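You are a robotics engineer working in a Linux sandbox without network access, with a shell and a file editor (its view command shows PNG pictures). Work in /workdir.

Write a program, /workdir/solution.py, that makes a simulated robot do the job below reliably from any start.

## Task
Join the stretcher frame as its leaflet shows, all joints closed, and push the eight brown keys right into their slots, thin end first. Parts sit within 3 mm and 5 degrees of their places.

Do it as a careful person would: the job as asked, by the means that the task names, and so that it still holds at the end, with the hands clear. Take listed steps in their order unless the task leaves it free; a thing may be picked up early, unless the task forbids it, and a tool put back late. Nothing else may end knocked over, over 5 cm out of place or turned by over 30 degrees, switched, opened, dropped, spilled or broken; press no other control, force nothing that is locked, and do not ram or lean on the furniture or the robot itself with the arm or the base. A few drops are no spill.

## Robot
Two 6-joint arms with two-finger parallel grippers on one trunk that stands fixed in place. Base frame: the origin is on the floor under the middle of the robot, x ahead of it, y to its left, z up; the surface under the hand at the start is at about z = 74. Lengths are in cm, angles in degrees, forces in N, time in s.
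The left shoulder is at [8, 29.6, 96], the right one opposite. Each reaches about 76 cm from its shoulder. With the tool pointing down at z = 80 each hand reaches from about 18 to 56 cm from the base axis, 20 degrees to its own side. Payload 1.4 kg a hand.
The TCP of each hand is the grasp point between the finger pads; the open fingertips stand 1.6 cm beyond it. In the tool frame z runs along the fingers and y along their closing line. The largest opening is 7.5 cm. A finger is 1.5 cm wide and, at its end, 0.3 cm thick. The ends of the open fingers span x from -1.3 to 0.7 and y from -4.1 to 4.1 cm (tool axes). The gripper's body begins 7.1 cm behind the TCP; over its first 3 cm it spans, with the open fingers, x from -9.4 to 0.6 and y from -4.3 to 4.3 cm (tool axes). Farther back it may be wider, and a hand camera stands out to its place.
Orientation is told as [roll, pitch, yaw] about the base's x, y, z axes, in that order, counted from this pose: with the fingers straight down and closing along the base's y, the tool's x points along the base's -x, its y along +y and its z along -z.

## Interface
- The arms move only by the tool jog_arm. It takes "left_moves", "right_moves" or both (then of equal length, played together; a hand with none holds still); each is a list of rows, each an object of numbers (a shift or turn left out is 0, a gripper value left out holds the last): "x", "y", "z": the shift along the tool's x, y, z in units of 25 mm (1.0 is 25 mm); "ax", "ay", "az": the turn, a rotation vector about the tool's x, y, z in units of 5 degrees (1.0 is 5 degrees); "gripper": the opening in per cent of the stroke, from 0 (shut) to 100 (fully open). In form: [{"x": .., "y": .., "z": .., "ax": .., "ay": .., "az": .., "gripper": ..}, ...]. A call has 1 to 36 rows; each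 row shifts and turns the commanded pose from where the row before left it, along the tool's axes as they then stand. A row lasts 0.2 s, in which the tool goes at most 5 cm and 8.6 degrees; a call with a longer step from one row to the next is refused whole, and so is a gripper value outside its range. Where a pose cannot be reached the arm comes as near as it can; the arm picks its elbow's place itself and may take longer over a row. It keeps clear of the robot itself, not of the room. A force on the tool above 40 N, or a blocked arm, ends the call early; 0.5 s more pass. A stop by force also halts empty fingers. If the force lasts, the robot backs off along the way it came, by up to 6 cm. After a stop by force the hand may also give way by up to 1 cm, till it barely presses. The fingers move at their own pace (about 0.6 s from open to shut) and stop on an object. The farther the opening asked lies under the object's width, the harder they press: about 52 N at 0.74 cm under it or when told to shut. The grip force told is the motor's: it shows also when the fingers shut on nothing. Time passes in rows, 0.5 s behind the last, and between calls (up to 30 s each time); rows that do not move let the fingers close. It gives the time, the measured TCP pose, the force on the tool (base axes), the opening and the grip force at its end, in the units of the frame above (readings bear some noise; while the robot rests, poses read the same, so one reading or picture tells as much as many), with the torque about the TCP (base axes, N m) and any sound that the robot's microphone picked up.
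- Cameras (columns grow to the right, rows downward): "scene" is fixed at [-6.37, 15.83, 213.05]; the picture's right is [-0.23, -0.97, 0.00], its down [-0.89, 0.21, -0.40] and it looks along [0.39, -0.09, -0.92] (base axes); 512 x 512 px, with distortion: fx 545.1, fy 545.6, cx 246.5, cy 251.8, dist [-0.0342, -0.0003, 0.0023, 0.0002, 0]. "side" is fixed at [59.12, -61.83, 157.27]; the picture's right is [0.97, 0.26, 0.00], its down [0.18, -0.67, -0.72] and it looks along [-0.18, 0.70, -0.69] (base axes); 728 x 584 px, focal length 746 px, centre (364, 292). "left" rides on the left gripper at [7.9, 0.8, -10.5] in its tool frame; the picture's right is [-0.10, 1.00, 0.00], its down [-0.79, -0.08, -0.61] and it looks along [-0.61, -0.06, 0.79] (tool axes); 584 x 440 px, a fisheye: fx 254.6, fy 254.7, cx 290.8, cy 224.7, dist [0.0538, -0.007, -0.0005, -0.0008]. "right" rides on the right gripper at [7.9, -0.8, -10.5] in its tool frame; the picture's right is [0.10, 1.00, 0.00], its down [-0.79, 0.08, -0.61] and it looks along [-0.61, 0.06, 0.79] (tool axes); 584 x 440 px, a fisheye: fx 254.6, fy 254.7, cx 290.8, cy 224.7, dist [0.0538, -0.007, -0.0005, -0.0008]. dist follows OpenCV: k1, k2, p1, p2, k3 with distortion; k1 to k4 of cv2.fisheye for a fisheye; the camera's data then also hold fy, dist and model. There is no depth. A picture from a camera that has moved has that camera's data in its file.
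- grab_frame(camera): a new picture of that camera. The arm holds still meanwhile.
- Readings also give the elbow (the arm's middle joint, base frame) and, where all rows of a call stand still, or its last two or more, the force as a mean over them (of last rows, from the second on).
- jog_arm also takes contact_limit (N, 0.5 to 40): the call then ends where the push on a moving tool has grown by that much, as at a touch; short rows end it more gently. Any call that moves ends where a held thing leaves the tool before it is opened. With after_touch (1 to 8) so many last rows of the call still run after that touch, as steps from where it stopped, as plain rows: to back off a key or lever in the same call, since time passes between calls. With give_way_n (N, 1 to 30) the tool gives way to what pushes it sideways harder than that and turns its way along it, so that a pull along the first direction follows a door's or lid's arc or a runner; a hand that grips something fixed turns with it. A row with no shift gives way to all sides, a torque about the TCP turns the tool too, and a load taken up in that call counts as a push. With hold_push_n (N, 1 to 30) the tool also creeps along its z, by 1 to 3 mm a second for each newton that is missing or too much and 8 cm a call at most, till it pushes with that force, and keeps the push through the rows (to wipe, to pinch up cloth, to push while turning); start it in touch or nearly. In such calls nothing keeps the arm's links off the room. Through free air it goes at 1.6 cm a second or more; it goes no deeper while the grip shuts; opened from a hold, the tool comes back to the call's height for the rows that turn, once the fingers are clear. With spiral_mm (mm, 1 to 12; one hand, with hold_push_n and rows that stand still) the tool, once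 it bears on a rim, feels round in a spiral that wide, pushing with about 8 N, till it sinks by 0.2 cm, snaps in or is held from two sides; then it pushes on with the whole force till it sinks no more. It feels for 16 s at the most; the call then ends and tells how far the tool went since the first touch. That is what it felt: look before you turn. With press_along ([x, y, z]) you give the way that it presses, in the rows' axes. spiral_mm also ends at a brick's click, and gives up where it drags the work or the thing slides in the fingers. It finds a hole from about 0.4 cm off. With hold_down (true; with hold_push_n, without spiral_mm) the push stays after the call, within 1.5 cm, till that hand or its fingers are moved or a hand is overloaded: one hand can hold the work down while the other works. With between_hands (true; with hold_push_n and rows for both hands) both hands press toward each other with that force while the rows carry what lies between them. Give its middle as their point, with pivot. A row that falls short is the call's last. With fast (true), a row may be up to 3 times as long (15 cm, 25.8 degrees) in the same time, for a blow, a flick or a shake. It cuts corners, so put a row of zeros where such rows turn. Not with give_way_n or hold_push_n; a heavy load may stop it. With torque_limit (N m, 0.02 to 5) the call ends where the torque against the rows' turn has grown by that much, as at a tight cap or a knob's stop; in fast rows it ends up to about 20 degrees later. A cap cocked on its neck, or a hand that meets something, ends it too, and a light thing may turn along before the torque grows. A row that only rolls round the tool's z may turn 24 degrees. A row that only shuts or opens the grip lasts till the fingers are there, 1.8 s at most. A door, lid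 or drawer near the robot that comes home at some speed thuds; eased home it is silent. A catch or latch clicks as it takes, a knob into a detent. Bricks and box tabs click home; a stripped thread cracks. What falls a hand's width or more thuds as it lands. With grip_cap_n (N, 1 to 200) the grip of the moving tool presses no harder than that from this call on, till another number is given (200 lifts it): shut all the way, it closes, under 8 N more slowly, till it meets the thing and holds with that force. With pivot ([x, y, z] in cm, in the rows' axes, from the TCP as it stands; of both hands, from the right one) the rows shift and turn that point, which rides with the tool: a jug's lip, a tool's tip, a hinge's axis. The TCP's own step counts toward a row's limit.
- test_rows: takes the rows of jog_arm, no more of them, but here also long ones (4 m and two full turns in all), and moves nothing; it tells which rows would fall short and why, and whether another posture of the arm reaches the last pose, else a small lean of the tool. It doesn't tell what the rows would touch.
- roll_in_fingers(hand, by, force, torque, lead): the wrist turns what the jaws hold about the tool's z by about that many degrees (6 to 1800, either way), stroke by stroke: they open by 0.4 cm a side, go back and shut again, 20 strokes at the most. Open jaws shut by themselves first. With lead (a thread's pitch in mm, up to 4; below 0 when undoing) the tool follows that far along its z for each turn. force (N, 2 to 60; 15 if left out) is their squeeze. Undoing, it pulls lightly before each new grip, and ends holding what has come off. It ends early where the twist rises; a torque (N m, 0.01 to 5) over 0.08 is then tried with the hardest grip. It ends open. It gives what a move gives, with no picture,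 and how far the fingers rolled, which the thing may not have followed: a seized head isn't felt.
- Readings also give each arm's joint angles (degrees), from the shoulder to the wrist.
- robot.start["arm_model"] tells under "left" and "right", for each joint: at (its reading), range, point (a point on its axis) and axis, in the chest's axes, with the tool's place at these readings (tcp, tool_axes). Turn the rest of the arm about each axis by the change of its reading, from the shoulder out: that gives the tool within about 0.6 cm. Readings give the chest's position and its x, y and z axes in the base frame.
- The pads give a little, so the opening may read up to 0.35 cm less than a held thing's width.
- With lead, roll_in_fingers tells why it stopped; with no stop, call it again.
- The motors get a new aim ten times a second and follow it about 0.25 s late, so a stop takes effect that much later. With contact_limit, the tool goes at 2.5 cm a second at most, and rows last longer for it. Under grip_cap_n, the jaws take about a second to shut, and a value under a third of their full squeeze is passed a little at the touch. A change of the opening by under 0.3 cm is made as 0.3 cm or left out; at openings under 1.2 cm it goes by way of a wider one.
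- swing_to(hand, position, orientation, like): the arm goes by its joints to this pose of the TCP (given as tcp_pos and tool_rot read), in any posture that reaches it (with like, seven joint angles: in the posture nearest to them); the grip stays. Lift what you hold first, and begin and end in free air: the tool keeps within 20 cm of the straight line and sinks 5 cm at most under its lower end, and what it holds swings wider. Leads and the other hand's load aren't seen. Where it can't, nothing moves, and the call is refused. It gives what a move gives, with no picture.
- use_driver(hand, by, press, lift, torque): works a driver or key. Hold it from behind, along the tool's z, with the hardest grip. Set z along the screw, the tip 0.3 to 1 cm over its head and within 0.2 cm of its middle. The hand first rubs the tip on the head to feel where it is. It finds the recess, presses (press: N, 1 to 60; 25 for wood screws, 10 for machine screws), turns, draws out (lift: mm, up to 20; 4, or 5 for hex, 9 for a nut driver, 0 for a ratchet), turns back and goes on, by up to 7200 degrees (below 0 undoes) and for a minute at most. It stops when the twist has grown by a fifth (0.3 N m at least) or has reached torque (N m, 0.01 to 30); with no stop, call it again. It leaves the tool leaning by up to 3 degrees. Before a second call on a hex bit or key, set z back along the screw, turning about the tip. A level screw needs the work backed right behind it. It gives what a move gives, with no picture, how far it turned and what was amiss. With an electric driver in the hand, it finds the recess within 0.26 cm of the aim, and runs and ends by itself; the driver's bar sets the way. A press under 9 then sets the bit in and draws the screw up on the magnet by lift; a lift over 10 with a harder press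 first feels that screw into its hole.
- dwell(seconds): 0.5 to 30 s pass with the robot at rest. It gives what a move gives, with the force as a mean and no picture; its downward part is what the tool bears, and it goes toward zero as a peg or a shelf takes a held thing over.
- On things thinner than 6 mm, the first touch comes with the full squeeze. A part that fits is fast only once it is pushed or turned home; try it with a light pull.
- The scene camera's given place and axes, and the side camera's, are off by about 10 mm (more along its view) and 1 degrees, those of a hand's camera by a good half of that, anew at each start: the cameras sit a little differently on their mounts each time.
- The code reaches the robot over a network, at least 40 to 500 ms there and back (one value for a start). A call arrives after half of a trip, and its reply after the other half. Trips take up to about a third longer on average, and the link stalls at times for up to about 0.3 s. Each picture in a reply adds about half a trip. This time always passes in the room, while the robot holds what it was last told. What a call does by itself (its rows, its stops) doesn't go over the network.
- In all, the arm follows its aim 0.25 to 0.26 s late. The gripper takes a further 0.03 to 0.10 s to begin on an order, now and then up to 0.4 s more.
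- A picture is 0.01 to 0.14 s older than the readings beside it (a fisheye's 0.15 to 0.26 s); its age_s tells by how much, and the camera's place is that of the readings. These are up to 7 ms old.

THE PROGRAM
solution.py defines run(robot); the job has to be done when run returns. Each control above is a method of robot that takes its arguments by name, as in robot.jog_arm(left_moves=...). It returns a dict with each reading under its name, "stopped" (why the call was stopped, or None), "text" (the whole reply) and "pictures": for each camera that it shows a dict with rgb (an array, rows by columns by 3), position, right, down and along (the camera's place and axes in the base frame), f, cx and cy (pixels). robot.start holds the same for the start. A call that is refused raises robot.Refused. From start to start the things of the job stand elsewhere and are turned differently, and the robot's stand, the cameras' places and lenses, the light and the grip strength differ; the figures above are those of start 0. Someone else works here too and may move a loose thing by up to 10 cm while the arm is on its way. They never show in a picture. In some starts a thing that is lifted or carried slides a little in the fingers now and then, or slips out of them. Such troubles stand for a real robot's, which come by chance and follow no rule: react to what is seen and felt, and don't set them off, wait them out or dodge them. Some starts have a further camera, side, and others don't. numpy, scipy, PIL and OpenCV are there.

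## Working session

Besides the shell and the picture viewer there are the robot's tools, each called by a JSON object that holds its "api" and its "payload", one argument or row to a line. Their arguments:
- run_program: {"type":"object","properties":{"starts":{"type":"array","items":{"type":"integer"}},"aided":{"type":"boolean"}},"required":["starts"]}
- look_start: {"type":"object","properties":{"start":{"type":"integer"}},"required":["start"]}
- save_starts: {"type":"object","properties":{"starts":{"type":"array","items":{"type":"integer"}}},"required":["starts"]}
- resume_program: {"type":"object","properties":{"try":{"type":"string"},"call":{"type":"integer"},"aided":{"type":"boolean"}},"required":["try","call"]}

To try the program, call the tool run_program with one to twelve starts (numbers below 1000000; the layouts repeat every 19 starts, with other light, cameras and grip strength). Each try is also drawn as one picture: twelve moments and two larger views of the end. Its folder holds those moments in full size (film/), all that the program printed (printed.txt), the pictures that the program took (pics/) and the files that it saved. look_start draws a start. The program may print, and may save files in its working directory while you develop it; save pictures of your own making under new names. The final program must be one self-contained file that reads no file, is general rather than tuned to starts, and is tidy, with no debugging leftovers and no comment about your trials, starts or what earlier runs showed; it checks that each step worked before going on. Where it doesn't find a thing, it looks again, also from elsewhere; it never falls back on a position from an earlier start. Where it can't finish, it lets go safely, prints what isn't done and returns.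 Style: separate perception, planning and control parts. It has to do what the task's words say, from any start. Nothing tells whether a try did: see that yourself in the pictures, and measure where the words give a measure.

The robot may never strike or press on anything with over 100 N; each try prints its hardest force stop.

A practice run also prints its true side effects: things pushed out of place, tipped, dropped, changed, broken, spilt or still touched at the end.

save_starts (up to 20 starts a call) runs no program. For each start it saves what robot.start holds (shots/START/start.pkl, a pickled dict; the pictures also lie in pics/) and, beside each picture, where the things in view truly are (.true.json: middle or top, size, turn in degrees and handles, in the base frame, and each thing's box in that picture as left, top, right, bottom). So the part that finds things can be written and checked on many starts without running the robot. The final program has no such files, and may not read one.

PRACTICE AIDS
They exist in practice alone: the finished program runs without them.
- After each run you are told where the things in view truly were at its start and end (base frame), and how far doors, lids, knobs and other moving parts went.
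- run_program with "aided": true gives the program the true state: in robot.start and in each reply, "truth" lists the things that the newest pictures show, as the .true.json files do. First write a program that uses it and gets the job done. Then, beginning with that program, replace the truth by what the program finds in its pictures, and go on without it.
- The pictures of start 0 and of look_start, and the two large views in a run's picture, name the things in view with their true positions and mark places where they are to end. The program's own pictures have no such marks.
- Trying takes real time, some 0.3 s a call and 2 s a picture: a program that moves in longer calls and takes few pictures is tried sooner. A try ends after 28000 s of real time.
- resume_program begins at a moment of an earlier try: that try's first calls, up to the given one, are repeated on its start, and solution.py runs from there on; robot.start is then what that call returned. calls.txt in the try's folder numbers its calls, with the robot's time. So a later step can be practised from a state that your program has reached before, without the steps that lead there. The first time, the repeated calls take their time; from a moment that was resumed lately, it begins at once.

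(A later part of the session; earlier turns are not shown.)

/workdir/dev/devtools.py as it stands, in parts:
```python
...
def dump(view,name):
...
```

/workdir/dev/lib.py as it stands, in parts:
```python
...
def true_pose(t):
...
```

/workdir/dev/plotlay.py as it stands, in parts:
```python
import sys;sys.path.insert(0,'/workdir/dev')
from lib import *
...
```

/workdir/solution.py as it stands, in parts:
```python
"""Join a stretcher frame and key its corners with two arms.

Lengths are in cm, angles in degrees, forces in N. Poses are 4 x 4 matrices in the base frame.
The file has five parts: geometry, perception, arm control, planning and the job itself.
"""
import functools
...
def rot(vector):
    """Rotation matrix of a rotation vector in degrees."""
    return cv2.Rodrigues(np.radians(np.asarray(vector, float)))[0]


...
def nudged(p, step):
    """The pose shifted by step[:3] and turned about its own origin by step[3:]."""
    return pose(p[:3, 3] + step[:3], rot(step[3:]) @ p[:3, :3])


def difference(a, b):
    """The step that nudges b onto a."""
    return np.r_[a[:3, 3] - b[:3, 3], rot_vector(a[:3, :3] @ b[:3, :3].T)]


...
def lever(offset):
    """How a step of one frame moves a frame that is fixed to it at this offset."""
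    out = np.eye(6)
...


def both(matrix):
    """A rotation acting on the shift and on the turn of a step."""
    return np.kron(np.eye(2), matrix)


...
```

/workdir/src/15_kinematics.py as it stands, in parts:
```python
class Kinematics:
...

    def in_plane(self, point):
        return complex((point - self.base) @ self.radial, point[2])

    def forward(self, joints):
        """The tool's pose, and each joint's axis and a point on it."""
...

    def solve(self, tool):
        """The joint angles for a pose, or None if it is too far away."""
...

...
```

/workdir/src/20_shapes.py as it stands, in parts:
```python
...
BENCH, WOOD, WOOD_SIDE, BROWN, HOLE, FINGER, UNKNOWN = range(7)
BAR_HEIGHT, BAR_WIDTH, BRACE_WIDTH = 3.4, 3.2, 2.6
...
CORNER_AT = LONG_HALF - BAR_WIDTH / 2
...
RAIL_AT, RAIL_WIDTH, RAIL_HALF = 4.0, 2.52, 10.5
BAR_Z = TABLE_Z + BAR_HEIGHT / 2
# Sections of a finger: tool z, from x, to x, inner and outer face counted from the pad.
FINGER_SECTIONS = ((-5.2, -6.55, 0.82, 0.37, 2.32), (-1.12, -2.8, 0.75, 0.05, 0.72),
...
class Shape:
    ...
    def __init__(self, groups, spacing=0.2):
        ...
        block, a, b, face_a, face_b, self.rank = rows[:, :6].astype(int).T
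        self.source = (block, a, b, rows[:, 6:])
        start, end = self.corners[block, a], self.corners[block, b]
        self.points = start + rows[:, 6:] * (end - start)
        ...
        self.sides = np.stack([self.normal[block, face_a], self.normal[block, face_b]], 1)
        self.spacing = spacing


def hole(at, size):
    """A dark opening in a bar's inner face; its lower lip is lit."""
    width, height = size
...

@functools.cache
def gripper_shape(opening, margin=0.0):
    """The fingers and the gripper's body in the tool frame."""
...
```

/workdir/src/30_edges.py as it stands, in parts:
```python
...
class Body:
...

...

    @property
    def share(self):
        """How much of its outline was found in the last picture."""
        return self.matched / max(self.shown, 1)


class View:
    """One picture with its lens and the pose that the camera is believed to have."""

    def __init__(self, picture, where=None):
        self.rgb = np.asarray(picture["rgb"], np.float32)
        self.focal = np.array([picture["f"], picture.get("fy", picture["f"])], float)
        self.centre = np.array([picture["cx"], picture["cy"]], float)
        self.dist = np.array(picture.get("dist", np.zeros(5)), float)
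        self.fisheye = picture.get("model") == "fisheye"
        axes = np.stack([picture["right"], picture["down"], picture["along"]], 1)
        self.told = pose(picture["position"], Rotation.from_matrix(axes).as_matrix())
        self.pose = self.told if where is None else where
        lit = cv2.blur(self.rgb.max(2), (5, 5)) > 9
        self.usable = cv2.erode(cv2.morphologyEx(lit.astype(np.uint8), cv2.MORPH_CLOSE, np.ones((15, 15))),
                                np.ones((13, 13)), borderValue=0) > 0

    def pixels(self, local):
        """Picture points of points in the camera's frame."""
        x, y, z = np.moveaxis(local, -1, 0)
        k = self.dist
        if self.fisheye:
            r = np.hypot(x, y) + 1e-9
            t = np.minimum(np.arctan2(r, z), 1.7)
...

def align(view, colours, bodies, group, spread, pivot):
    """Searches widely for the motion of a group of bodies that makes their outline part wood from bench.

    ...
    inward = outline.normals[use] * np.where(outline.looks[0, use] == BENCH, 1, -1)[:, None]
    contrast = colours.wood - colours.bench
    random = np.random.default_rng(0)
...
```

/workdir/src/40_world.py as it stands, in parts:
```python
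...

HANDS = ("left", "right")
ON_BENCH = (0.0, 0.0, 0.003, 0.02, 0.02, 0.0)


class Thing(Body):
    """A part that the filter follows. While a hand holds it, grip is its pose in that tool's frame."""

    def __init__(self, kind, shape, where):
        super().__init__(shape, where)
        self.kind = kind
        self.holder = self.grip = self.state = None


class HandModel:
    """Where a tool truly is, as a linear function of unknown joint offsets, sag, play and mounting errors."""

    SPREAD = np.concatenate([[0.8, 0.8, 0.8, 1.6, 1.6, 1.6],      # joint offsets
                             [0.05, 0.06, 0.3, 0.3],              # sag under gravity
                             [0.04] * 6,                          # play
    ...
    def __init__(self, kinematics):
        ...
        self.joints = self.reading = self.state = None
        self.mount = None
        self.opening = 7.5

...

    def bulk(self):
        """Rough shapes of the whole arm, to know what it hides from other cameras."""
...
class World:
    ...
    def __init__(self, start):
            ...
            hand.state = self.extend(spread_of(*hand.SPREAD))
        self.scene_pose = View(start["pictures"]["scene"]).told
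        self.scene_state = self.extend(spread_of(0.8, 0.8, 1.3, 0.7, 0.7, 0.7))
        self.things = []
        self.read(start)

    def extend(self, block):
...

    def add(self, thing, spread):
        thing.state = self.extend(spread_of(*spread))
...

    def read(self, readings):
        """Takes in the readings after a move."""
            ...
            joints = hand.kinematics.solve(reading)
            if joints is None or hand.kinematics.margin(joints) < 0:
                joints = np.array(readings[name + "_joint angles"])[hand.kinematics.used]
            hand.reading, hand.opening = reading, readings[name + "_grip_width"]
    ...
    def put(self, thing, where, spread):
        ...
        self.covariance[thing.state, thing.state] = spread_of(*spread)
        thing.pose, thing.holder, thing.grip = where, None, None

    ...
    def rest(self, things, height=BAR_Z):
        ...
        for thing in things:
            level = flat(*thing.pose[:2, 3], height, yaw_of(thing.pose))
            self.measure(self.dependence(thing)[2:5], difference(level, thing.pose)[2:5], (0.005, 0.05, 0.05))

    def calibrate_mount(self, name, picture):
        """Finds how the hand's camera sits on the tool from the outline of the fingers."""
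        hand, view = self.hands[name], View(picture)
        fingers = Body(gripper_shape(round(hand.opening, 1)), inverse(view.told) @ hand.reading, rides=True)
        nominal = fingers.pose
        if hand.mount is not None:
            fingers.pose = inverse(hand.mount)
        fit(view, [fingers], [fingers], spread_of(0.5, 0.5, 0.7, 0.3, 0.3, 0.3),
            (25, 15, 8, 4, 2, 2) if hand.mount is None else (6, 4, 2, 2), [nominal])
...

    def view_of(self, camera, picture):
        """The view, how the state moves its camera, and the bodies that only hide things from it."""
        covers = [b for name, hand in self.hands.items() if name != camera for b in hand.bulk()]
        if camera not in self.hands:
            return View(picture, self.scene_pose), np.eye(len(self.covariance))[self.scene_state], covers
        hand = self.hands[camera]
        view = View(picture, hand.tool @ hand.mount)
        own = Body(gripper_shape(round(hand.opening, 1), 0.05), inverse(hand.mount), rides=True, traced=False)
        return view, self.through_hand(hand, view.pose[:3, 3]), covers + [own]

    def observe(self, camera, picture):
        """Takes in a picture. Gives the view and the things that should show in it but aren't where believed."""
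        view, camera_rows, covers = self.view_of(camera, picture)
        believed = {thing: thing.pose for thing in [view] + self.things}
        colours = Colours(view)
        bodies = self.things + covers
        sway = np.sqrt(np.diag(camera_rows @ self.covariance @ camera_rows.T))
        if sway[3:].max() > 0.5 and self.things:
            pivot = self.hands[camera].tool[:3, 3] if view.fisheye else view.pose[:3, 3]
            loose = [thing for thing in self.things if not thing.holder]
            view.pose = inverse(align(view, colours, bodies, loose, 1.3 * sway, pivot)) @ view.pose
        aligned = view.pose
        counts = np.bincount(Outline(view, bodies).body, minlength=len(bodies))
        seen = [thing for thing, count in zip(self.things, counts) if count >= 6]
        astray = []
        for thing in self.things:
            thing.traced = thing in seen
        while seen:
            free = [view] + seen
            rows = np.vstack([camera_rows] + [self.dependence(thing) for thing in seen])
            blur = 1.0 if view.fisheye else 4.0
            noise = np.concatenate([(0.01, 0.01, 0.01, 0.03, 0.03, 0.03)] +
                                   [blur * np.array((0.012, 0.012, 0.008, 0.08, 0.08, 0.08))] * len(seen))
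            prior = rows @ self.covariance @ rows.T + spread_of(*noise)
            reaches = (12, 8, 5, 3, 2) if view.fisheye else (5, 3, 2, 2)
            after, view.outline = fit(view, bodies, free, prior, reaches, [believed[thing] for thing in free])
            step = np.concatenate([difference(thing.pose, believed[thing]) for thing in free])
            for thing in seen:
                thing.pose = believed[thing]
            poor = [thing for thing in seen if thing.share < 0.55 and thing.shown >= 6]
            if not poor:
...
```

View /workdir/pics/m.jpg

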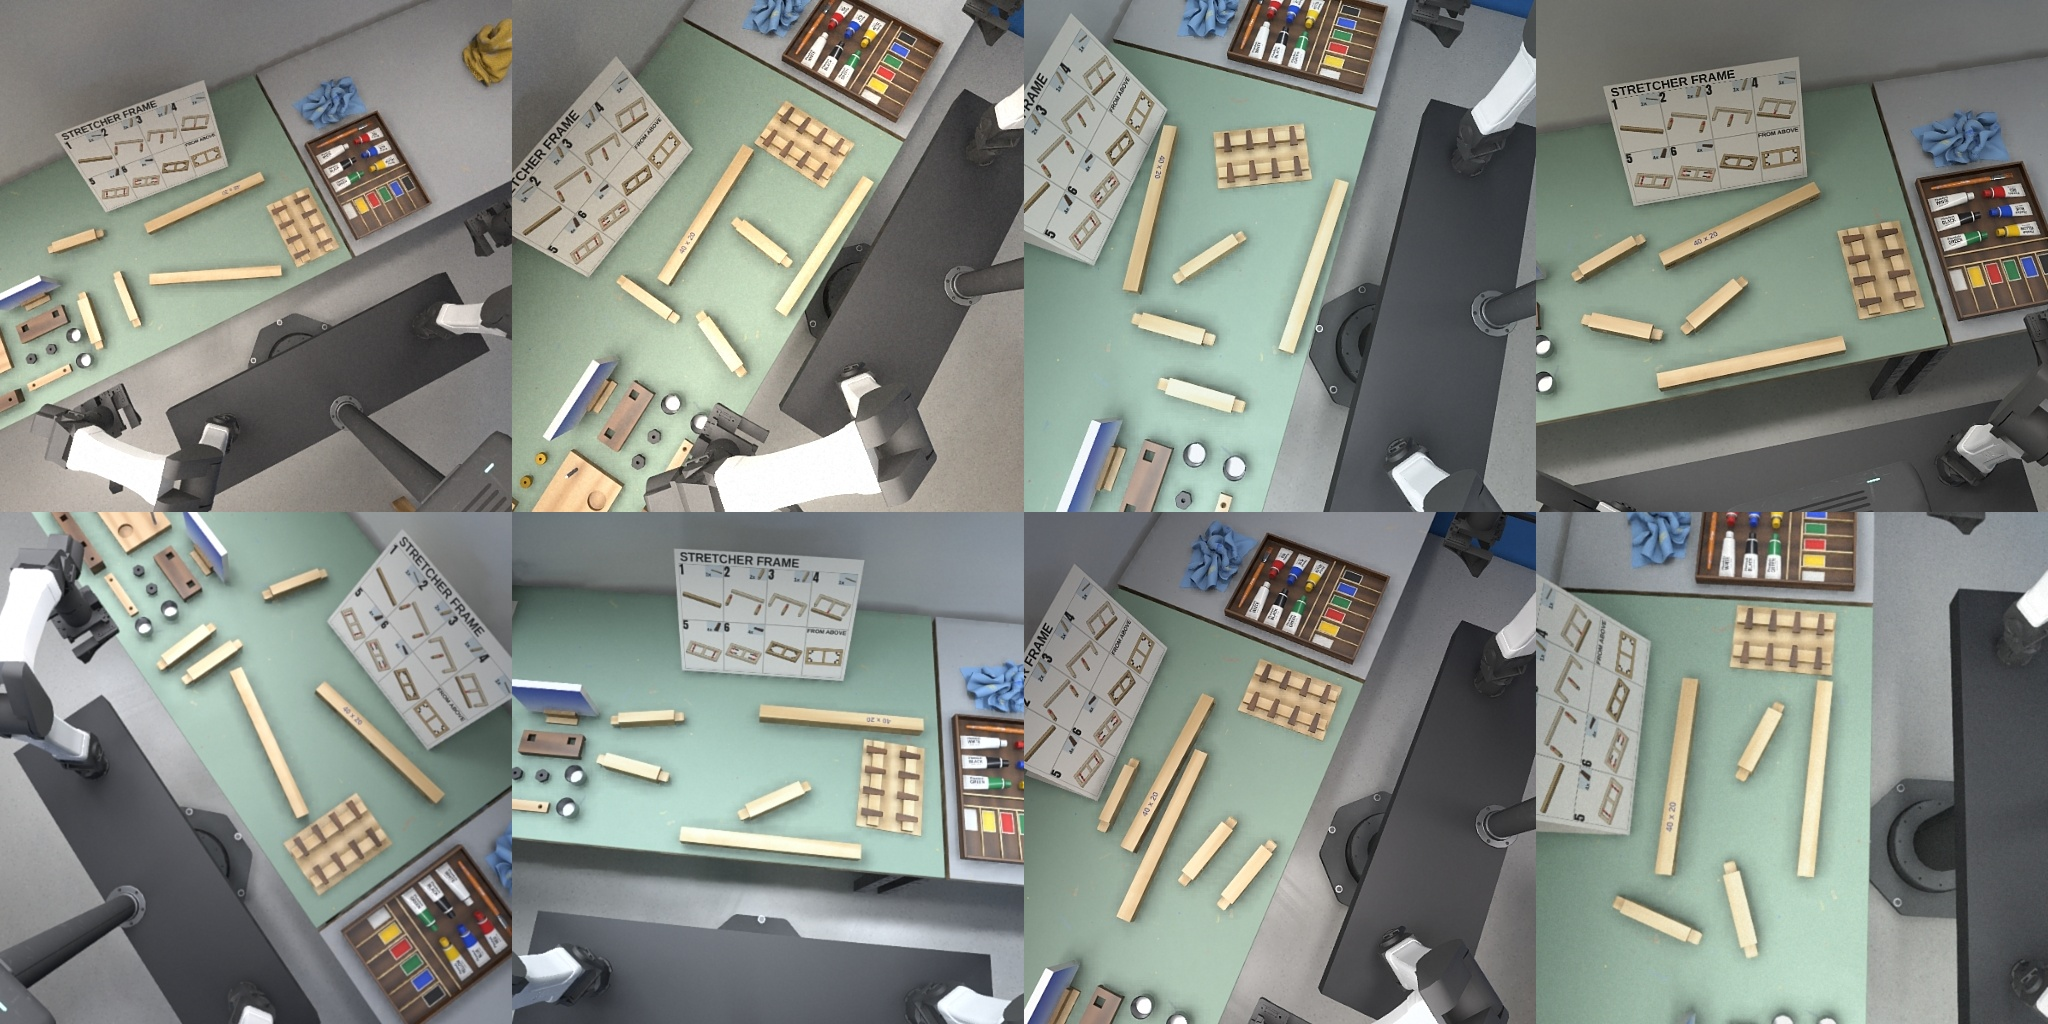

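```bash
cd /workdir && cat > src/10_geometry.py <<'EOF'
"""Join a stretcher frame and key its corners with two arms.

Lengths are in cm, angles in degrees, forces in N. Poses are 4 x 4 matrices in the base frame.
The file has five parts: geometry, perception, planning, control and the job itself.
"""
import functools
import itertools
from collections import namedtuple

import cv2
import numpy as np
from scipy.ndimage import maximum_filter1d
from scipy.spatial.transform import Rotation

HANDS = ("left", "right")


class Setback(Exception):
    """A step did not go as meant; the job looks again and plans anew."""


# ======================================================================================
# Geometry
# ======================================================================================

TABLE_Z = 74.0
UP = np.array([0.0, 0.0, 1.0])
TOOL_DOWN = np.diag([-1.0, 1.0, -1.0])


def rot(vector):
    """Rotation matrix of a rotation vector in degrees."""
    return cv2.Rodrigues(np.radians(np.asarray(vector, float)))[0]


def rot_vector(matrix):
    return Rotation.from_matrix(matrix).as_rotvec(degrees=True)


def pose(position=(0, 0, 0), matrix=None):
    out = np.eye(4)
    out[:3, 3] = position
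    if matrix is not None:
        out[:3, :3] = matrix
    return out


def flat(x, y, z, yaw=0.0):
    """Level poses at points, turned about the vertical."""
    x, y, z, yaw = np.broadcast_arrays(x, y, z, np.radians(yaw))
    out = np.tile(np.eye(4), x.shape + (1, 1))
    out[..., 0, 0] = out[..., 1, 1] = np.cos(yaw)
    out[..., 1, 0], out[..., 0, 1] = np.sin(yaw), -np.sin(yaw)
    out[..., :3, 3] = np.stack([x, y, z], -1)
    return out


def inverse(p):
    return pose(-p[:3, :3].T @ p[:3, 3], p[:3, :3].T)


def apply(poses, points):
    """The points as each of the poses places them."""
    moved = np.asarray(points, float) @ np.swapaxes(poses[..., :3, :3], -1, -2)
    return moved + (poses[..., :3, 3] if np.ndim(points) == 1 else poses[..., None, :3, 3])


def shifted(poses, offset):
    out = np.array(poses)
    out[..., :3, 3] += offset
    return out


def nudged(p, step):
    """The pose shifted by step[:3] and turned about its own origin by step[3:]."""
    return pose(p[:3, 3] + step[:3], rot(step[3:]) @ p[:3, :3])


def difference(a, b):
    """The step that nudges b onto a."""
    return np.r_[a[:3, 3] - b[:3, 3], rot_vector(a[:3, :3] @ b[:3, :3].T)]


def yaw_of(p):
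    return np.degrees(np.arctan2(p[1, 0], p[0, 0]))


def level(p, z):
    """The level pose under or over this one."""
    return flat(p[0, 3], p[1, 3], z, yaw_of(p))


def wrap(angle, period=360.0):
    return (angle + period / 2) % period - period / 2


def unit(v):
    return v / (np.linalg.norm(v, axis=-1, keepdims=True) + 1e-12)


def norm(v):
    return float(np.linalg.norm(v))


def lattice(*axes):
    """All combinations of the values on the axes, as rows."""
    return np.stack(np.meshgrid(*axes, indexing="ij"), -1).reshape(-1, len(axes)).astype(float)


def spread_of(*deviations):
    return np.diag(np.square(deviations, dtype=float))


def lever(offset):
    """How a step of one frame moves a frame that is fixed to it at this offset."""
    out = np.eye(6)
    out[:3, 3:] = np.radians(np.cross(np.eye(3), offset).T)
    return out


def both(matrix):
    """A rotation acting on the shift and on the turn of a step."""
    return np.kron(np.eye(2), matrix)


def angle_about(axis, a, b):
    """The signed angles from a to b about an axis."""
    return np.degrees(np.arctan2(np.cross(a, b) @ axis, (a * b).sum(-1) - (a @ axis) * (b @ axis)))


def turned(vectors, axis, angles):
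    """Each vector turned about the axis by its own angle."""
    angles = np.radians(angles)[..., None]
    along = (vectors @ axis)[..., None] * axis
    return along + (vectors - along) * np.cos(angles) + np.cross(axis, vectors) * np.sin(angles)


EOF
python3 - <<'EOF'
s=open('/workdir/src/15_kinematics.py').read()
i=s.index('    def in_plane')
j=s.index('    def forward')
k=s.index('    def solve')
s=s[:i]+'''    def in_plane(self, points):
        """Points as complex numbers in the plane of the unswung arm."""
        return (points - self.base) @ self.radial + 1j * points[..., 2]

'''+s[j:k]+'''    def solve(self, tools):
        """The joint angles for poses. Beyond the arm's reach the elbow's angle runs on into the negative."""
        offset = apply(tools, self.wrist_in_tool) - self.base
        swing = angle_about(self.axes[0], self.radial, offset)
        offset, roll, side = (turned(v, self.axes[0], -swing)
                              for v in (offset, tools[..., :3, :3] @ self.roll_in_tool, tools[..., :3, 0]))
        pitch = angle_about(self.axes[1], self.axes[5], roll)
        shoulder, elbow, hinge, wrist = self.chain
        reach = self.in_plane(offset + self.base) + (hinge - wrist) * np.exp(-1j * np.radians(pitch)) - shoulder
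        upper, fore = abs(elbow - shoulder), abs(hinge - elbow)
        cosine = (abs(reach) ** 2 + upper ** 2 - fore ** 2) / (2 * upper * abs(reach))
        upper_arm = upper * np.exp(1j * (np.angle(reach) + np.arccos(np.clip(cosine, -1, 1))))
        first = -np.degrees(np.angle(upper_arm / (elbow - shoulder)))
        second = -np.degrees(np.angle((reach - upper_arm) / (hinge - elbow)))
        roll, side = (turned(v, self.axes[1], -pitch) for v in (roll, side))
        lean = angle_about(self.axes[4], self.axes[5], roll)
        twist = angle_about(self.axes[5], self.tool[:3, 0], turned(side, self.axes[4], -lean))
        joints = wrap(self.at + np.stack([swing, first, second - first, pitch - second, lean, twist], -1))
        joints[..., 2] -= 8 * np.maximum(abs(reach) - upper - fore, 0)
        return joints

    def margin(self, joints):
        """Degrees left to the nearest joint limit. A nearly straight arm sways, so the elbow has a limit of its own."""
        room = np.minimum(joints - self.range[:, 0], self.range[:, 1] - joints)
        room[..., 2] = np.minimum((joints[..., 2] - 38.0) / 2, self.range[2, 1] - joints[..., 2])
        return room.min(-1)


'''
open('/workdir/src/15_kinematics.py','w').write(s)

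s=open('/workdir/src/20_shapes.py').read()
s=s.replace('''BAR_Z = TABLE_Z + BAR_HEIGHT / 2
''','''BAR_Z, BAR_TOP = TABLE_Z + BAR_HEIGHT / 2, TABLE_Z + BAR_HEIGHT
''')
s=s.replace('''        self.spacing = spacing

''','''        self.spacing = spacing
        self.half = np.abs(self.corners).max((0, 1))
        self.holes = self.corners[self.material == HOLE].mean(1)

''')
s=s.replace("        self.source = (block, a, b, rows[:, 6:])\n","")
s=s.replace('''@functools.cache
def gripper_shape''','''LONG, SHORT, BRACE = long_shape(), short_shape(BAR_WIDTH, True), short_shape(BRACE_WIDTH, False)
KEY, RACK = key_shape(), rack_shape()


@functools.cache
def gripper_shape''')
open('/workdir/src/20_shapes.py','w').write(s)
EOF
cat > src/35_search.py <<'EOF'
# ======================================================================================
# Perception: finding parts anywhere in a picture, and telling them apart
# ======================================================================================


def silhouette(view, bodies):
    """The pixels that these bodies cover."""
    mask = np.zeros(view.usable.shape, np.uint8)
    for body in bodies:
        place = view.local(body)
        for corners in body.shape.corners:
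            steps = np.linspace(0, 1, 9)[:, None, None]
            points = apply(place, corners[:4] + steps * (corners[4:] - corners[:4]))
            for piece in zip(points, points[1:]):
                piece = np.vstack(piece)
                piece = piece[piece[:, 2] > 0.5]
                if len(piece) > 2:
                    cv2.fillConvexPoly(mask, cv2.convexHull(np.rint(view.pixels(piece)).astype(np.int32)), 1)
    return mask


def overhead(view, image, xs, ys, z):
    """An image as it lies on a level grid; rows follow x and columns y."""
    points = np.stack(np.broadcast_arrays(xs[:, None], ys[None], z), -1)
    return sample(image.astype(np.float32), view.project(points))


def disc(radius):
    size = 2 * int(round(radius)) + 1
    return cv2.getStructuringElement(cv2.MORPH_ELLIPSE, (size, size))


@functools.cache
def stencil(shape, yaw, step):
    """Weights that are positive on a shape's footprint and negative on a ring around it."""
    corners = apply(flat(0, 0, 0, yaw), shape.corners)[..., 1::-1] / step
    half = int(np.abs(corners).max()) + 5
    inside = np.zeros((2 * half + 1,) * 2, np.uint8)
    for block in corners:
        cv2.fillConvexPoly(inside, cv2.convexHull(np.rint(16 * (block + half)).astype(np.int32)), 1, shift=4)
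    ring, core = cv2.dilate(inside, disc(3)) - inside, cv2.erode(inside, disc(1))
    return (core / core.sum() - ring / ring.sum()).astype(np.float32)


def search(view, shape, height, others, centre, radius):
    """Yields rough level poses of a shape at this height whose footprint has the right colour, the best first.

    Only the square of this radius about the centre is searched; others are the bodies that are accounted for.
    """
    length, width = 2 * shape.half[:2]
    step = 0.16 if shape is KEY else 0.33
    xs, ys = (np.arange(c - radius - length / 2, c + radius + length / 2, step) for c in centre[:2])
    if shape is KEY:
        image, others = view.colours.key, [body for body in others if body.shape.material[0] != WOOD]
    else:
        image = cv2.morphologyEx(view.colours.wood, cv2.MORPH_CLOSE, disc(4 if view.fisheye else 1))
    hidden = np.maximum(silhouette(view, others), ~view.usable)
    levels = height + 0.8 * shape.corners[0, :2, 2]
    column = np.min([overhead(view, np.maximum(image, hidden), xs, ys, z) for z in levels], 0)
    unknown = np.min([overhead(view, hidden, xs, ys, z) for z in levels], 0)
    evidence = column * (2 - unknown) - 1
    yaws = np.arange(0, 180, 2 if shape is LONG else 6)
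    scores = np.array([cv2.filter2D(evidence, -1, stencil(shape, yaw, step)) for yaw in yaws])
    best, cells = scores.max(0), np.stack(np.broadcast_arrays(xs[:, None], ys, height), -1)
    while best.max() > 1.1:
        i, j = np.unravel_index(best.argmax(), best.shape)
        found = flat(*cells[i, j], yaws[scores[:, i, j].argmax()])
        near = np.abs(apply(inverse(found), cells))
        best[(near[..., 0] < 0.7 * length) & (near[..., 1] < 0.9 * width)] = 0
        yield found


def snapped(view, shape, where, others):
    """A body of this shape, moved from a rough pose onto the picture's edges; merit tells how well it fits."""
    body = Body(shape, where)
    scenery = [Body(other.shape, other.pose, other.rides, traced=False) for other in others]
    _, outline = fit(view, [body] + scenery, [body], spread_of(0.6, 0.6, 0.002, 0.02, 0.02, 4.0),
                     (12, 8, 5, 3, 2) if view.fisheye else (4, 3, 2, 2))
    body.merit = float(np.mean(outline.good / (1 + (outline.error / 0.4) ** 2))) if body.shown else 0.0
    return body


def surface(view, body, points):
    """Where points on a body's surface lie in the picture, and whether each is in plain sight."""
    local = apply(view.local(body), points.reshape(-1, 3))
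    distance, _, _ = cast(view, view.bodies, unit(local))
    pixels = view.pixels(local)
    seen = view.inside(pixels) & (np.abs(distance - np.linalg.norm(local, axis=1)) < 0.15)
    return pixels.reshape(points.shape[:-1] + (2,)), seen.reshape(points.shape[:-1])


def absent(view, body):
    """Whether the place where a body's top should show has plainly not its colour."""
    half = body.shape.half
    reach = SHORT_HALF if body.shape in (SHORT, BRACE) else half[0]
    points = lattice(np.linspace(-0.9, 0.9, 16) * reach, (-0.2 * half[1], 0.2 * half[1]), [half[2]])
    pixels, seen = surface(view, body, points)
    colour = sample(view.colours.key if body.shape is KEY else view.colours.wood, pixels)
    return seen.sum() >= 8 and colour[seen].mean() < 0.6


def hole_cue(view, body):
    """Evidence that a bar's holes are in the face that its pose names (above 0) or in the opposite one."""
    evidence = 0.0
    patch = lattice((0.0, -1.9, 1.9), [0], np.linspace(-0.4, 0.4, 5)).reshape(3, 5, 3)
    for side in (1, -1):
        for centre in body.shape.holes[np.abs(body.shape.holes[:, 0]) < CORNER_AT - 1]:
            pixels, seen = surface(view, body, centre * (1, side, 1) + patch)
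            if seen.all() and norm(pixels[0, -1] - pixels[0, 0]) > 3.5:
                darkest = np.log(sample(view.rgb, pixels)[..., :2].mean(2).min(1) + 5)
                evidence += side * np.clip((darkest[1:].min() - darkest[0] - 0.25) / 0.2, -1, 1)
    return evidence


def stamp_cue(view, body):
    """How much bluer than its margins the middle of a long bar's top is at its bluest, and the share in sight."""
    across = np.array([-1.2, -0.5, -0.25, 0.0, 0.25, 0.5, 1.2])
    points = lattice(np.arange(-18, 18.1, 0.2), across, [BAR_HEIGHT / 2]).reshape(-1, len(across), 3)
    pixels, seen = surface(view, body, points)
    seen = seen.all(1) & (np.linalg.norm(pixels[:, -1] - pixels[:, 0], axis=1) > 6)
    logs = np.log(sample(view.rgb, pixels) + 5)
    blue = logs[..., 2] - logs[..., 0]
    contrast = (blue[:, 1:-1].mean(1) - blue[:, [0, -1]].mean(1)) * seen
    return np.convolve(contrast, np.ones(25) / 25, "valid").max(), seen.mean()


EOF
python3 - <<'EOF'
s=open('/workdir/src/40_world.py').read()
s=s.replace('''HANDS = ("left", "right")
ON_BENCH = (0.0, 0.0, 0.003, 0.02, 0.02, 0.0)


''','''
''')
i=s.index('class Thing');j=s.index('class HandModel')
s=s[:i]+'''class Thing(Body):
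    """A part that the filter follows. While a hand holds it, grip is its pose in that tool's frame."""

    def __init__(self, shape, state):
        super().__init__(shape, None)
        self.state = state
        self.lost = True
        self.holder = self.grip = None
        self.facing = 0.0       # evidence that its holes face the way that its pose says
        self.narrow = 0.0       # evidence that it is the brace
        self.stamp = 0.0        # evidence that it bears the stamp


'''+s[j:]
i=s.index('    @property\n    def tool(self)');j=s.index('    def bulk')
s=s[:i]+'''    @property
    def tool(self):
        return nudged(self.reading, self.effects(self.reading, self.joints) @ self.values)

    def tool_at(self, joints):
        reading = self.kinematics.forward(joints)[0]
        return nudged(reading, self.effects(reading, joints) @ self.values)

    def reading_for(self, tool):
        """The reading at which the tool will truly have this pose."""
        reading = tool
        for _ in range(3):
            joints = self.kinematics.solve(reading)
            joints[2] = max(joints[2], 20.0)
            reading = nudged(tool, -self.effects(reading, joints) @ self.values)
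        return reading

    def joints_for(self, tools):
        """About the joint angles that will be read at these true poses."""
        base = self.kinematics.base
        stand = nudged(pose(base), self.values[22:28]) @ pose(-base)
        mount = nudged(pose(), self.values[16:22])
        return self.kinematics.solve(inverse(stand) @ tools @ inverse(mount)) - self.values[:6]

    def margins(self, tools):
        return self.kinematics.margin(self.joints_for(tools))

'''+s[j:]
s=s.replace('''        self.things = []
        self.read(start)
''','''        self.all = [Thing(shape, self.extend(np.zeros((6, 6))))
                    for shape in [RACK] + [LONG] * 2 + [SHORT] * 3 + [KEY] * 8]
        self.rack, self.longs, self.pieces, self.keys = self.all[0], self.all[1:3], self.all[3:6], self.all[6:]
        self.read(start)
        for name in HANDS:
            self.calibrate_mount(name, start["pictures"][name])

    @property
    def things(self):
        return [thing for thing in self.all if not thing.lost]
''')
i=s.index('    def add(self');j=s.index('    def read(self')
s=s[:i]+s[j:]
s=s.replace('''            if joints is None or hand.kinematics.margin(joints) < 0:
''','''            if joints[2] < 22:
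''')
s=s.replace("thing.pose, thing.holder, thing.grip = where, None, None","thing.pose, thing.holder, thing.grip, thing.lost = where, None, None, False")
s=s.replace('''            level = flat(*thing.pose[:2, 3], height, yaw_of(thing.pose))
            self.measure(self.dependence(thing)[2:5], difference(level, thing.pose)[2:5], (0.005, 0.05, 0.05))
''','''            surprise = difference(level(thing.pose, height), thing.pose)[2:5]
            self.measure(self.dependence(thing)[2:5], surprise, (0.005, 0.05, 0.05))
''')
i=s.index('    def view_of')
s=s[:i]+'''    def view_of(self, camera, picture):
        """The picture as a view, with the bodies that hide things from it."""
        view = View(picture)
        view.hand, view.colours = self.hands.get(camera), Colours(view)
        view.covers = [body for name, hand in self.hands.items() if name != camera for body in hand.bulk()]
        if view.hand:
            fingers = gripper_shape(round(view.hand.opening, 1), 0.05)
            view.covers.append(Body(fingers, inverse(view.hand.mount), rides=True, traced=False))
        self.update(view)
        return view

    def update(self, view):
        """Gives a view its camera's pose, how the state moves that, and the bodies, all as now believed."""
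        if view.hand:
            view.pose = view.hand.tool @ view.hand.mount
            view.rows = self.through_hand(view.hand, view.pose[:3, 3])
        else:
            view.pose, view.rows = self.scene_pose, np.eye(len(self.covariance))[self.scene_state]
        view.bodies = self.things + view.covers

    def first_guess(self, view):
        """The camera's pose, searched for widely if it is only roughly known against the things."""
        loose = [thing for thing in self.things if not thing.holder]
        pivot = view.hand.tool[:3, 3] if view.hand else view.pose[:3, 3]
        sways = []
        for thing in loose:
            rows = (lever(pivot - view.pose[:3, 3]) @ view.rows
                    - lever(pivot - thing.pose[:3, 3]) @ self.dependence(thing))
            sways.append(np.sqrt(np.diag(rows @ self.covariance @ rows.T)))
        sway = np.min(sways, 0) if sways else np.zeros(6)
        if not view.hand or sway.max() < 0.5:
            return view.pose
        return inverse(align(view, view.bodies, loose, 1.3 * sway, pivot)) @ view.pose

    def observe(self, view, things):
        """Takes in what a view shows of these things. Gives those that should show but don't fit."""
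        self.update(view)
        believed = {thing: thing.pose for thing in [view] + self.things}
        guess = view.pose = self.first_guess(view)
        for thing in self.things:
            thing.traced = thing in things
        counts = np.bincount(Outline(view, view.bodies).body, minlength=len(view.bodies)) if things else ()
        seen = [thing for thing, count in zip(self.things, counts) if count >= 6]
        misfits, eased = [], []
        while seen:
            for thing in self.things:
                thing.traced = thing in seen
            view.pose, free = guess, [view] + seen
            rows = np.vstack([view.rows] + [self.dependence(thing) for thing in seen])
            noise = np.array((0.012, 0.012, 0.008, 0.08, 0.08, 0.08)) * (1 if view.hand else 4)
            prior = rows @ self.covariance @ rows.T + spread_of(*[0.01] * 3, *[0.03] * 3, *np.tile(noise, len(seen)))
            after, view.outline = fit(view, view.bodies, free, prior, (12, 8, 5, 3, 2) if view.hand else (5, 3, 2, 2),
                                      [believed[thing] for thing in free])
            step = np.concatenate([difference(thing.pose, believed[thing]) for thing in free])
            for thing in seen:
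                thing.pose = believed[thing]
            poor = [thing for thing in seen if thing.share < (0.55 if view.hand else 0.35)]
            moved = self.most_moved(seen, prior, step)
            if poor:
                misfits += poor
                seen = [thing for thing in seen if thing not in poor]
            elif moved and moved not in eased:
                eased.append(moved)
                self.loosen([moved], (0.3, 0.3, 0.3, 3, 3, 3) if moved.holder else (0.5, 0.5, 0, 0, 0, 3))
            else:
                gain = self.covariance @ rows.T @ np.linalg.inv(prior)
                self.covariance = self.covariance - gain @ (prior - after) @ gain.T
                self.covariance = (self.covariance + self.covariance.T) / 2
                self.correct(gain @ step)
                break
        view.seen += seen
        self.update(view)
        return misfits

    @staticmethod
    def most_moved(things, prior, step):
        """The thing, if any, whose own motion explains a surprise far beyond what the prior allows."""
        weights = np.linalg.inv(prior)
        pull, gains = weights @ step, []
        for k, thing in enumerate(things, 1):
            own = 6 * k + (np.arange(6) if thing.holder else np.array([0, 1, 5]))
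            gains.append(pull[own] @ np.linalg.solve(weights[np.ix_(own, own)], pull[own]))
        return things[int(np.argmax(gains))] if max(gains) > 40 else None


'''
open('/workdir/src/40_world.py','w').write(s)
s=open('/workdir/src/30_edges.py').read()
s=s.replace("def align(view, colours, bodies,","def align(view, bodies,").replace("contrast = colours.wood - colours.bench","contrast = view.colours.wood - view.colours.bench")
s=s.replace('''    def __init__(self, picture, where=None):
''','''    def __init__(self, picture):
''').replace('''        self.told = pose(picture["position"], Rotation.from_matrix(axes).as_matrix())
        self.pose = self.told if where is None else where
''','''        self.pose = pose(picture["position"], Rotation.from_matrix(axes).as_matrix())
        self.seen = []
''')
open('/workdir/src/30_edges.py','w').write(s)
s=open('/workdir/src/40_world.py').read()
s=s.replace('["scene"]).told','["scene"]).pose').replace("inverse(view.told)","inverse(view.pose)")
i=s.index('    def calibrate_mount');j=s.index('    def view_of')
s=s[:i]+'''    def calibrate_mount(self, name, picture):
        """Finds how the hand's camera sits on the tool from the outline of the fingers."""
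        hand, view = self.hands[name], View(picture)
        fingers = Body(gripper_shape(round(hand.opening, 1)), inverse(view.pose) @ hand.reading, rides=True)
        fit(view, [fingers], [fingers], spread_of(0.5, 0.5, 0.7, 0.3, 0.3, 0.3), (25, 15, 8, 4, 2, 2))
        hand.mount, hand.lens = inverse(fingers.pose), view

'''+s[j:]
s=s.replace("        self.mount = None\n","        self.mount = self.lens = None\n")
open('/workdir/src/40_world.py','w').write(s)
EOF
cat > src/45_eyes.py <<'EOF'
# ======================================================================================
# Perception: the bench's free area, and keeping every part in sight
# ======================================================================================

CELL = 0.25
MAP_X, MAP_Y = np.arange(5, 100, CELL), np.arange(-70, 80, CELL)
SURE_HEIGHT, TALLEST = 79.5, 93.0       # an unknown thing is taken to reach the first, and may reach the second
KEY_HEIGHTS = KEY_THICK / 2 + np.array([TABLE_Z + RACK_TOP, TABLE_Z, BAR_TOP, TABLE_Z + RACK_PLATE])


def cells_of(points):
    """Index of the map's cells under points."""
    return tuple(np.clip(((points[..., k] - axis[0]) / CELL + 0.5).astype(np.int32), 0, len(axis) - 1)
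                 for k, axis in enumerate((MAP_X, MAP_Y)))


class Terrain:
    """Where the bench is bare, and how high the things that aren't the job's may reach, from a scene picture."""

    def __init__(self, view, things):
        bare = (view.colours.bench > 0.5) | (cv2.dilate(silhouette(view, things), disc(3)) > 0)
        bare = cv2.morphologyEx(bare.astype(np.uint8), cv2.MORPH_CLOSE, disc(3))
        bare = cv2.morphologyEx(bare, cv2.MORPH_OPEN, disc(3)) * view.usable
        self.top = np.full((len(MAP_X), len(MAP_Y)), TALLEST, np.float32)
        for z in (90, 87, 84, 82, SURE_HEIGHT, TABLE_Z):
            self.top[overhead(view, bare, MAP_X, MAP_Y, z) > 0.5] = z
        green = overhead(view, view.colours.bench, MAP_X, MAP_Y, TABLE_Z) > 0.5
        green = cv2.morphologyEx(green.astype(np.uint8), cv2.MORPH_OPEN, disc(3))
        outline = cv2.fillConvexPoly(np.zeros_like(green), cv2.convexHull(cv2.findNonZero(green)), 1) > 0
        self.bench = outline & (self.top == TABLE_Z)
        front = np.median(outline.argmax(0)[outline.any(0)])
        self.top[:int(front + 2 / CELL)] = TABLE_Z


class Eyes:
    """Takes pictures, keeps the world up to date with them and finds parts that are not where they were."""

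    def __init__(self, robot):
        self.robot, self.world = robot, World(robot.start)
        self.terrain = None

    def look(self, camera):
        world = self.world
        view = world.view_of(camera, self.robot.grab_frame(camera=camera)["pictures"][camera])
        misfits = world.observe(view, world.things)
        found = [thing for thing in misfits if self.follow(view, thing)]
        found += self.find_lost(view)
        if found:
            world.observe(view, found)
        self.tell_apart(view)
        return view

    def survey(self):
        """Looks at the whole bench from the fixed camera."""
        self.terrain = Terrain(self.look("scene"), self.world.things)

    def follow(self, view, thing):
        """Tries for a thing that doesn't fit its place whether it lies close by; it is lost if it is plainly gone."""
        if thing.holder:
            self.world.loosen([thing], (0.5, 0.2, 0.5, 5, 8, 5), thing.holder.tool)
            return True
        if thing.shown < 15 or not (view.hand or absent(view, thing)):
            return False
        body = snapped(view, thing.shape, thing.pose, [b for b in view.bodies if b is not thing])
        if view.hand and body.share > 0.7 and body.matched >= 15:
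            self.world.loosen([thing], (0.5, 0.5, 0, 0, 0, 4))
            thing.pose = body.pose
            return True
        if thing.shape is not RACK and absent(view, thing):
            thing.lost = True
            self.world.update(view)
        return False

    def find_lost(self, view):
        """Searches a picture for the lost things: near their last place, or all over the bench."""
        found = []
        for group in ([self.world.rack], self.world.longs, self.world.pieces, self.world.keys):
            lost = [thing for thing in group if thing.lost]
            if not lost:
                continue
            if view.hand:
                centre, radius = apply(view.pose, (0, 0, view.pose[2, 3] - TABLE_Z)), 22
            else:
                centre, radius = np.array([52.0, 8.0]), 50
            for body in self.sightings(view, lost[0].shape, centre, radius):
                thing = min(lost, key=lambda t: 0 if t.pose is None else norm(t.pose[:2, 3] - body.pose[:2, 3]))
                self.adopt(view, thing, body)
                found.append(thing)
                lost.remove(thing)
                if not lost:
                    break
        return found

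    def sightings(self, view, shape, centre, radius):
        """Yields the bodies of this kind that a picture shows beside those that are accounted for."""
        heights = KEY_HEIGHTS if shape is KEY else [TABLE_Z if shape is RACK else BAR_Z]
        shapes = (SHORT, BRACE) if shape in (SHORT, BRACE) else (shape,)
        for height in heights:
            for rough in itertools.islice(search(view, shapes[0], height, view.bodies, centre, radius), 14):
                if not self.may_lie(shape, rough):
                    continue
                body = max((snapped(view, kind, rough @ flat(0, 0, 0, end), view.bodies)
                            for kind in shapes for end in ((0, 180) if shape is KEY else (0,))), key=lambda b: b.merit)
                if body.share > (0.55 if view.hand else 0.35) and body.matched >= 8:
                    yield body

    def may_lie(self, shape, where):
        """Whether there is room for a thing at this pose and, for a key, something for it to lie on."""
        spine = apply(where, lattice(np.linspace(-0.7, 0.7, 9) * shape.half[0], [0], [0]))
        support = TABLE_Z
        for other in self.world.things:
            local = np.abs(apply(inverse(other.pose), spine))
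            over = (local[:, :2] < other.shape.half[:2]).all(1) & (other.holder is None)
            if over.any() and (shape is not KEY or other.shape is KEY):
                return False
            if over[4]:
                on_rail = abs(local[4, 1] - RAIL_AT) < RAIL_WIDTH / 2
                support = TABLE_Z + (RACK_TOP if on_rail else RACK_PLATE) if other.shape is RACK else BAR_TOP
        return shape is not KEY or abs(where[2, 3] - KEY_THICK / 2 - support) < 0.1

    def adopt(self, view, thing, body):
        """Takes a body that was found in a picture for a lost thing."""
        where = body.pose
        if thing.pose is not None and thing.shape is not KEY and where[:3, 0] @ thing.pose[:3, 0] < 0:
            where = where @ flat(0, 0, 0, 180)
        rough = 3.0 if thing.pose is None else 1.5
        askew = (0.3, 4, 4) if thing.shape is KEY and thing.pose is not None else (0.003, 0.02, 0.02)
        if thing.pose is None:
            thing.shape = body.shape
        self.world.put(thing, where, (rough, rough, *askew, 6))
        thing.facing = 0.0
        self.world.update(view)

    def tell_apart(self, view):
        """Gathers evidence on which bar is stamped, which piece is the brace and where the holes face."""
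        world = self.world
        seen = [thing for thing in view.seen if not thing.holder and not thing.lost]
        for bar in set(seen) & set(world.longs):
            bar.stamp = max(bar.stamp, stamp_cue(view, bar)[0])
        if not self.brace_known():
            for piece in set(seen) & set(world.pieces):
                others = [body for body in view.bodies if body is not piece]
                brace, short = (snapped(view, shape, piece.pose, others) for shape in (BRACE, SHORT))
                piece.narrow += (brace.merit - short.merit) * min(short.shown / 100, 1)
            for piece in world.pieces:
                shape = BRACE if piece is max(world.pieces, key=lambda p: p.narrow) else SHORT
                if shape is not piece.shape and not piece.lost:
                    world.loosen([piece], (0.3, 0.3, 0, 0, 0, 1))
                piece.shape = shape
        for bar in seen:
            if view.hand and bar.shape in (LONG, SHORT):
                bar.facing = min(bar.facing + hole_cue(view, bar), 8.0)
                if bar.facing < 0:
                    bar.pose, bar.facing = bar.pose @ flat(0, 0, 0, 180), -bar.facing

    def brace_known(self):
        second, first = sorted(piece.narrow for piece in self.world.pieces)[1:]
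        return first - second > 0.8

    def stamp_known(self):
        other, stamped = sorted(bar.stamp for bar in self.world.longs)
        return stamped > 0.04 and stamped > 2 * other


EOF
cat > dev/t13.py <<'EOF'
import sys;sys.path.insert(0,'/workdir/dev')
import os;os.environ['UPTO']='45'
from lib import *
class Replay:
    def __init__(s,n): s.start,s.rec=pickle.load(open(f'/workdir/recs/{n}.pkl','rb'))
    def grab_frame(s,camera): return s.cur
KIND={LONG:'long',SHORT:'short',BRACE:'brace',KEY:'key',RACK:'rack'}
def survey(n,verbose=True):
    R=Replay(n);E=Eyes(R);W=E.world
    T={}
    for r in [R.start]+[x[2] for x in R.rec]:
        for t in r['truth']: T[(t['name'],tuple(t['centre']))]=t
    T=[(t['name'],)+true_pose(t) for t in T.values() if true_pose(t)[0]]
    out=f'{n}:'
    for i,(h,last,r) in enumerate(R.rec+R.rec[:1]):
        W.read(last);R.cur=r;t0=time.time()
        if h=='scene': E.survey()
        else: v=E.look(h)
        if i==0: out+=f' scene found {len(W.things)} {time.time()-t0:.1f}s stamp {[round(b.stamp,3) for b in W.longs]} narrow {[round(b.narrow,2) for b in W.pieces]}'
        elif h!='scene': out+=f' {h[0]}{len(v.seen)}'
    out+=f' | {len(W.things)} stamp {[round(b.stamp,3) for b in W.longs]} facing {[round(b.facing,1) for b in W.longs+W.pieces]}'
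    errs=[]
    for t in W.things:
        nm,k,p=min((x for x in T if x[1]==KIND[t.shape]),key=lambda x:norm(x[2][:2,3]-t.pose[:2,3]))
        d=difference(t.pose,p)
        if k in('brace','rack'): d[5]=wrap(d[5],180)
        errs.append(d[[0,1,5]])
        if k=='long' and ('stamp' in nm)!=(t is max(W.longs,key=lambda b:b.stamp)): out+=' WRONGSTAMP'
    errs=np.array(errs)
    out+=f' err {np.median(errs,0)} dev {np.abs(errs-np.median(errs,0)).max(0)}'
    print(out.replace('np.float64','').replace('np.float32',''),flush=True)
    return E
if __name__=='__main__':
    for n in sys.argv[1:]:
        E=survey(int(n));E.robot=None
        class P(pickle.Pickler):
            def persistent_id(s,o):
                for k in('LONG','SHORT','BRACE','KEY','RACK'):
                    if o is globals()[k]: return k
                if isinstance(o,type) and globals().get(o.__name__) is o and o.__module__==World.__module__: return o.__name__
        P(open(f'/workdir/recs/eyes{n}.pkl','wb')).dump(E)
EOF
export OMP_NUM_THREADS=1; (python3 dev/t13.py 19 20 21 22 23 24 25 26 27 28 > /tmp/a.txt 2>&1 & python3 dev/t13.py 29 30 31 32 33 34 35 36 37 > /tmp/b.txt 2>&1; wait); cat /tmp/a.txt /tmp/b.txt
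```

```text
19: scene found 14 3.0s stamp [(0.079), (0.028)] narrow [0.28, -0.12, -0.18] l10 l9 l5 l8 r11 r7 | 14 stamp [(0.213), (0.098)] facing [(8.0), (1.9), 0.0, (3.0), 0.0] err [-0.62  0.44  0.15] dev [  4.49  24.29 179.45]
20: scene found 6 4.0s stamp [(0.067), (0.019)] narrow [0.09, -0.07, -0.08] l6 l10 l5 l3 r13 r11 | 14 stamp [(0.1), (0.106)] facing [8.0, (7.0), 0.0, (4.0), (2.0)] WRONGSTAMP WRONGSTAMP err [-0.05 -0.32 -0.65] dev [0.36 0.15 0.67]
21: scene found 14 2.3s stamp [(0.064), (0.103)] narrow [0.25, -0.34, 0.03] l12 l7 l3 l3 r13 r12 | 14 stamp [(0.117), (0.145)] facing [(1.4), 8.0, 0.0, (2.6), 0.0] err [0.38 0.5  0.05] dev [  9.2   26.42 179.82]
22: scene found 10 4.4s stamp [(0.098), (0.076)] narrow [0.3, -0.25, 0.0] l8 l8 l6 l4 r12 r9 | 14 stamp [(0.227), (0.108)] facing [8.0, (0.8), 0.0, (4.1), (1.0)] err [-0.35  0.14  0.12] dev [ 0.45 26.41 98.54]
23: scene found 13 4.3s stamp [(0.092), (0.014)] narrow [0.28, -0.25, -0.23] l11 l9 l6 l5 r12 r8 | 14 stamp [(0.147), (0.075)] facing [8.0, (2.6), 0.0, (6.0), (2.0)] err [ 0.15 -1.55 -0.95] dev [  2.79  14.95 179.88]
24: scene found 13 4.3s stamp [(0.065), (0.157)] narrow [0.32, -0.33, -0.32] l13 l11 l5 l5 r14 r12 | 14 stamp [(0.101), (0.157)] facing [(2.0), (6.0), 0.0, (3.1), (4.6)] err [-0.13  0.3   0.2 ] dev [  0.4    0.25 179.49]
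25: scene found 7 4.2s stamp [(0.098), (0.055)] narrow [0.38, -0.22, 0.09] l6 l6 l5 l5 r13 r9 | 14 stamp [(0.126), (0.096)] facing [8.0, (0.5), 0.0, (4.0), 0.0] err [ 0.68 -0.34 -0.98] dev [  9.13  23.39 180.57]
26: scene found 14 3.0s stamp [(0.032), (0.129)] narrow [0.32, -0.26, -0.43] l11 l7 l5 l3 r11 r7 | 14 stamp [(0.098), (0.129)] facing [(3.0), 8.0, 0.0, (2.0), (6.0)] err [-0.   -0.07 -0.54] dev [  3.24  25.32 177.89]
27: scene found 14 2.4s stamp [(0.03), (0.146)] narrow [-0.22, 0.3, -0.2] l13 l11 l5 l4 r14 r11 | 14 stamp [(0.115), (0.147)] facing [(1.2), (5.7), (2.5), 0.0, (8.0)] err [-1.2   1.57 -0.06] dev [  0.15   0.13 179.75]
28: scene found 14 3.1s stamp [(0.043), (0.148)] narrow [0.29, -0.25, -0.12] l10 l8 l5 l3 r10 r7 | 14 stamp [(0.106), (0.148)] facing [(2.1), (8.0), 0.0, (2.0), (7.0)] err [-0.59  0.4  -0.03] dev [ 9.35 21.75 88.01]
29: scene found 14 3.1s stamp [(0.112), (0.022)] narrow [0.27, -0.25, -0.24] l12 l9 l5 l3 r12 r10 | 14 stamp [(0.132), (0.097)] facing [(7.5), (7.0), 0.0, (5.0), (1.9)] err [0.35 0.27 0.49] dev [ 6.99 20.72  6.52]
30: scene found 14 3.0s stamp [(0.02), (0.094)] narrow [0.29, -0.3, -0.49] l12 l9 l5 l5 r12 r10 | 14 stamp [(0.071), (0.167)] facing [(0.4), 8.0, 0.0, (2.8), (1.0)] err [ 0.77  0.14 -0.05] dev [  3.19  17.84 179.85]
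31: scene found 11 4.5s stamp [(0.045), (0.111)] narrow [0.39, -0.24, -0.23] l11 l10 l4 l4 r14 r9 | 14 stamp [(0.105), (0.232)] facing [(3.4), 8.0, 0.0, (2.0), (2.9)] err [ 0.21 -0.19 -0.23] dev [  1.7   14.89 179.82]
32: scene found 11 4.4s stamp [(0.07), (0.116)] narrow [0.29, -0.18, -0.19] l9 l8 l5 l5 r11 r10 | 14 stamp [(0.107), (0.117)] facing [(1.0), (6.0), 0.0, (8.0), (4.0)] err [-0.61 -0.03  0.01] dev [  2.19  12.51 179.45]
33: scene found 9 4.1s stamp [(0.073), (0.022)] narrow [0.33, -0.23, -0.29] l7 l6 l4 l5 r12 r9 | 14 stamp [(0.18), (0.092)] facing [8.0, (0.5), 0.0, (5.0), (1.9)] err [-0.34 -0.08 -0.01] dev [  1.38  16.34 179.97]
34: scene found 14 3.1s stamp [(0.032), (0.139)] narrow [-0.27, 0.3, -0.39] l12 l12 l5 l6 r12 r11 | 14 stamp [(0.06), (0.176)] facing [8.0, (3.0), (0.6), 0.0, (2.4)] err [-0.27 -0.45  0.07] dev [  3.05  11.97 179.53]
35: scene found 12 4.2s stamp [(0.141), (0.084)] narrow [-0.37, -0.26, 0.39] l11 l8 l5 l5 r12 r10 | 14 stamp [(0.143), (0.101)] facing [(7.0), (1.4), (4.0), (8.0), 0.0] err [-0.61 -0.52  0.36] dev [  2.62  74.29 179.34]
36: scene found 14 3.0s stamp [(0.052), (0.148)] narrow [-0.4, 0.29, -0.31] l13 l11 l6 l5 r13 r10 | 14 stamp [(0.101), (0.149)] facing [(3.0), 8.0, (3.4), 0.0, (2.0)] err [ 0.98  0.34 -0.13] dev [  1.98  11.48 101.1 ]
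37: scene found 14 2.3s stamp [(0.035), (0.13)] narrow [0.37, -0.1, -0.09] l13 l8 l5 l5 r13 r12 | 14 stamp [(0.092), (0.135)] facing [(1.0), 8.0, 0.0, (3.0), (5.0)] err [ 0.46 -1.12 -0.09] dev [  0.38   0.13 179.94]
```

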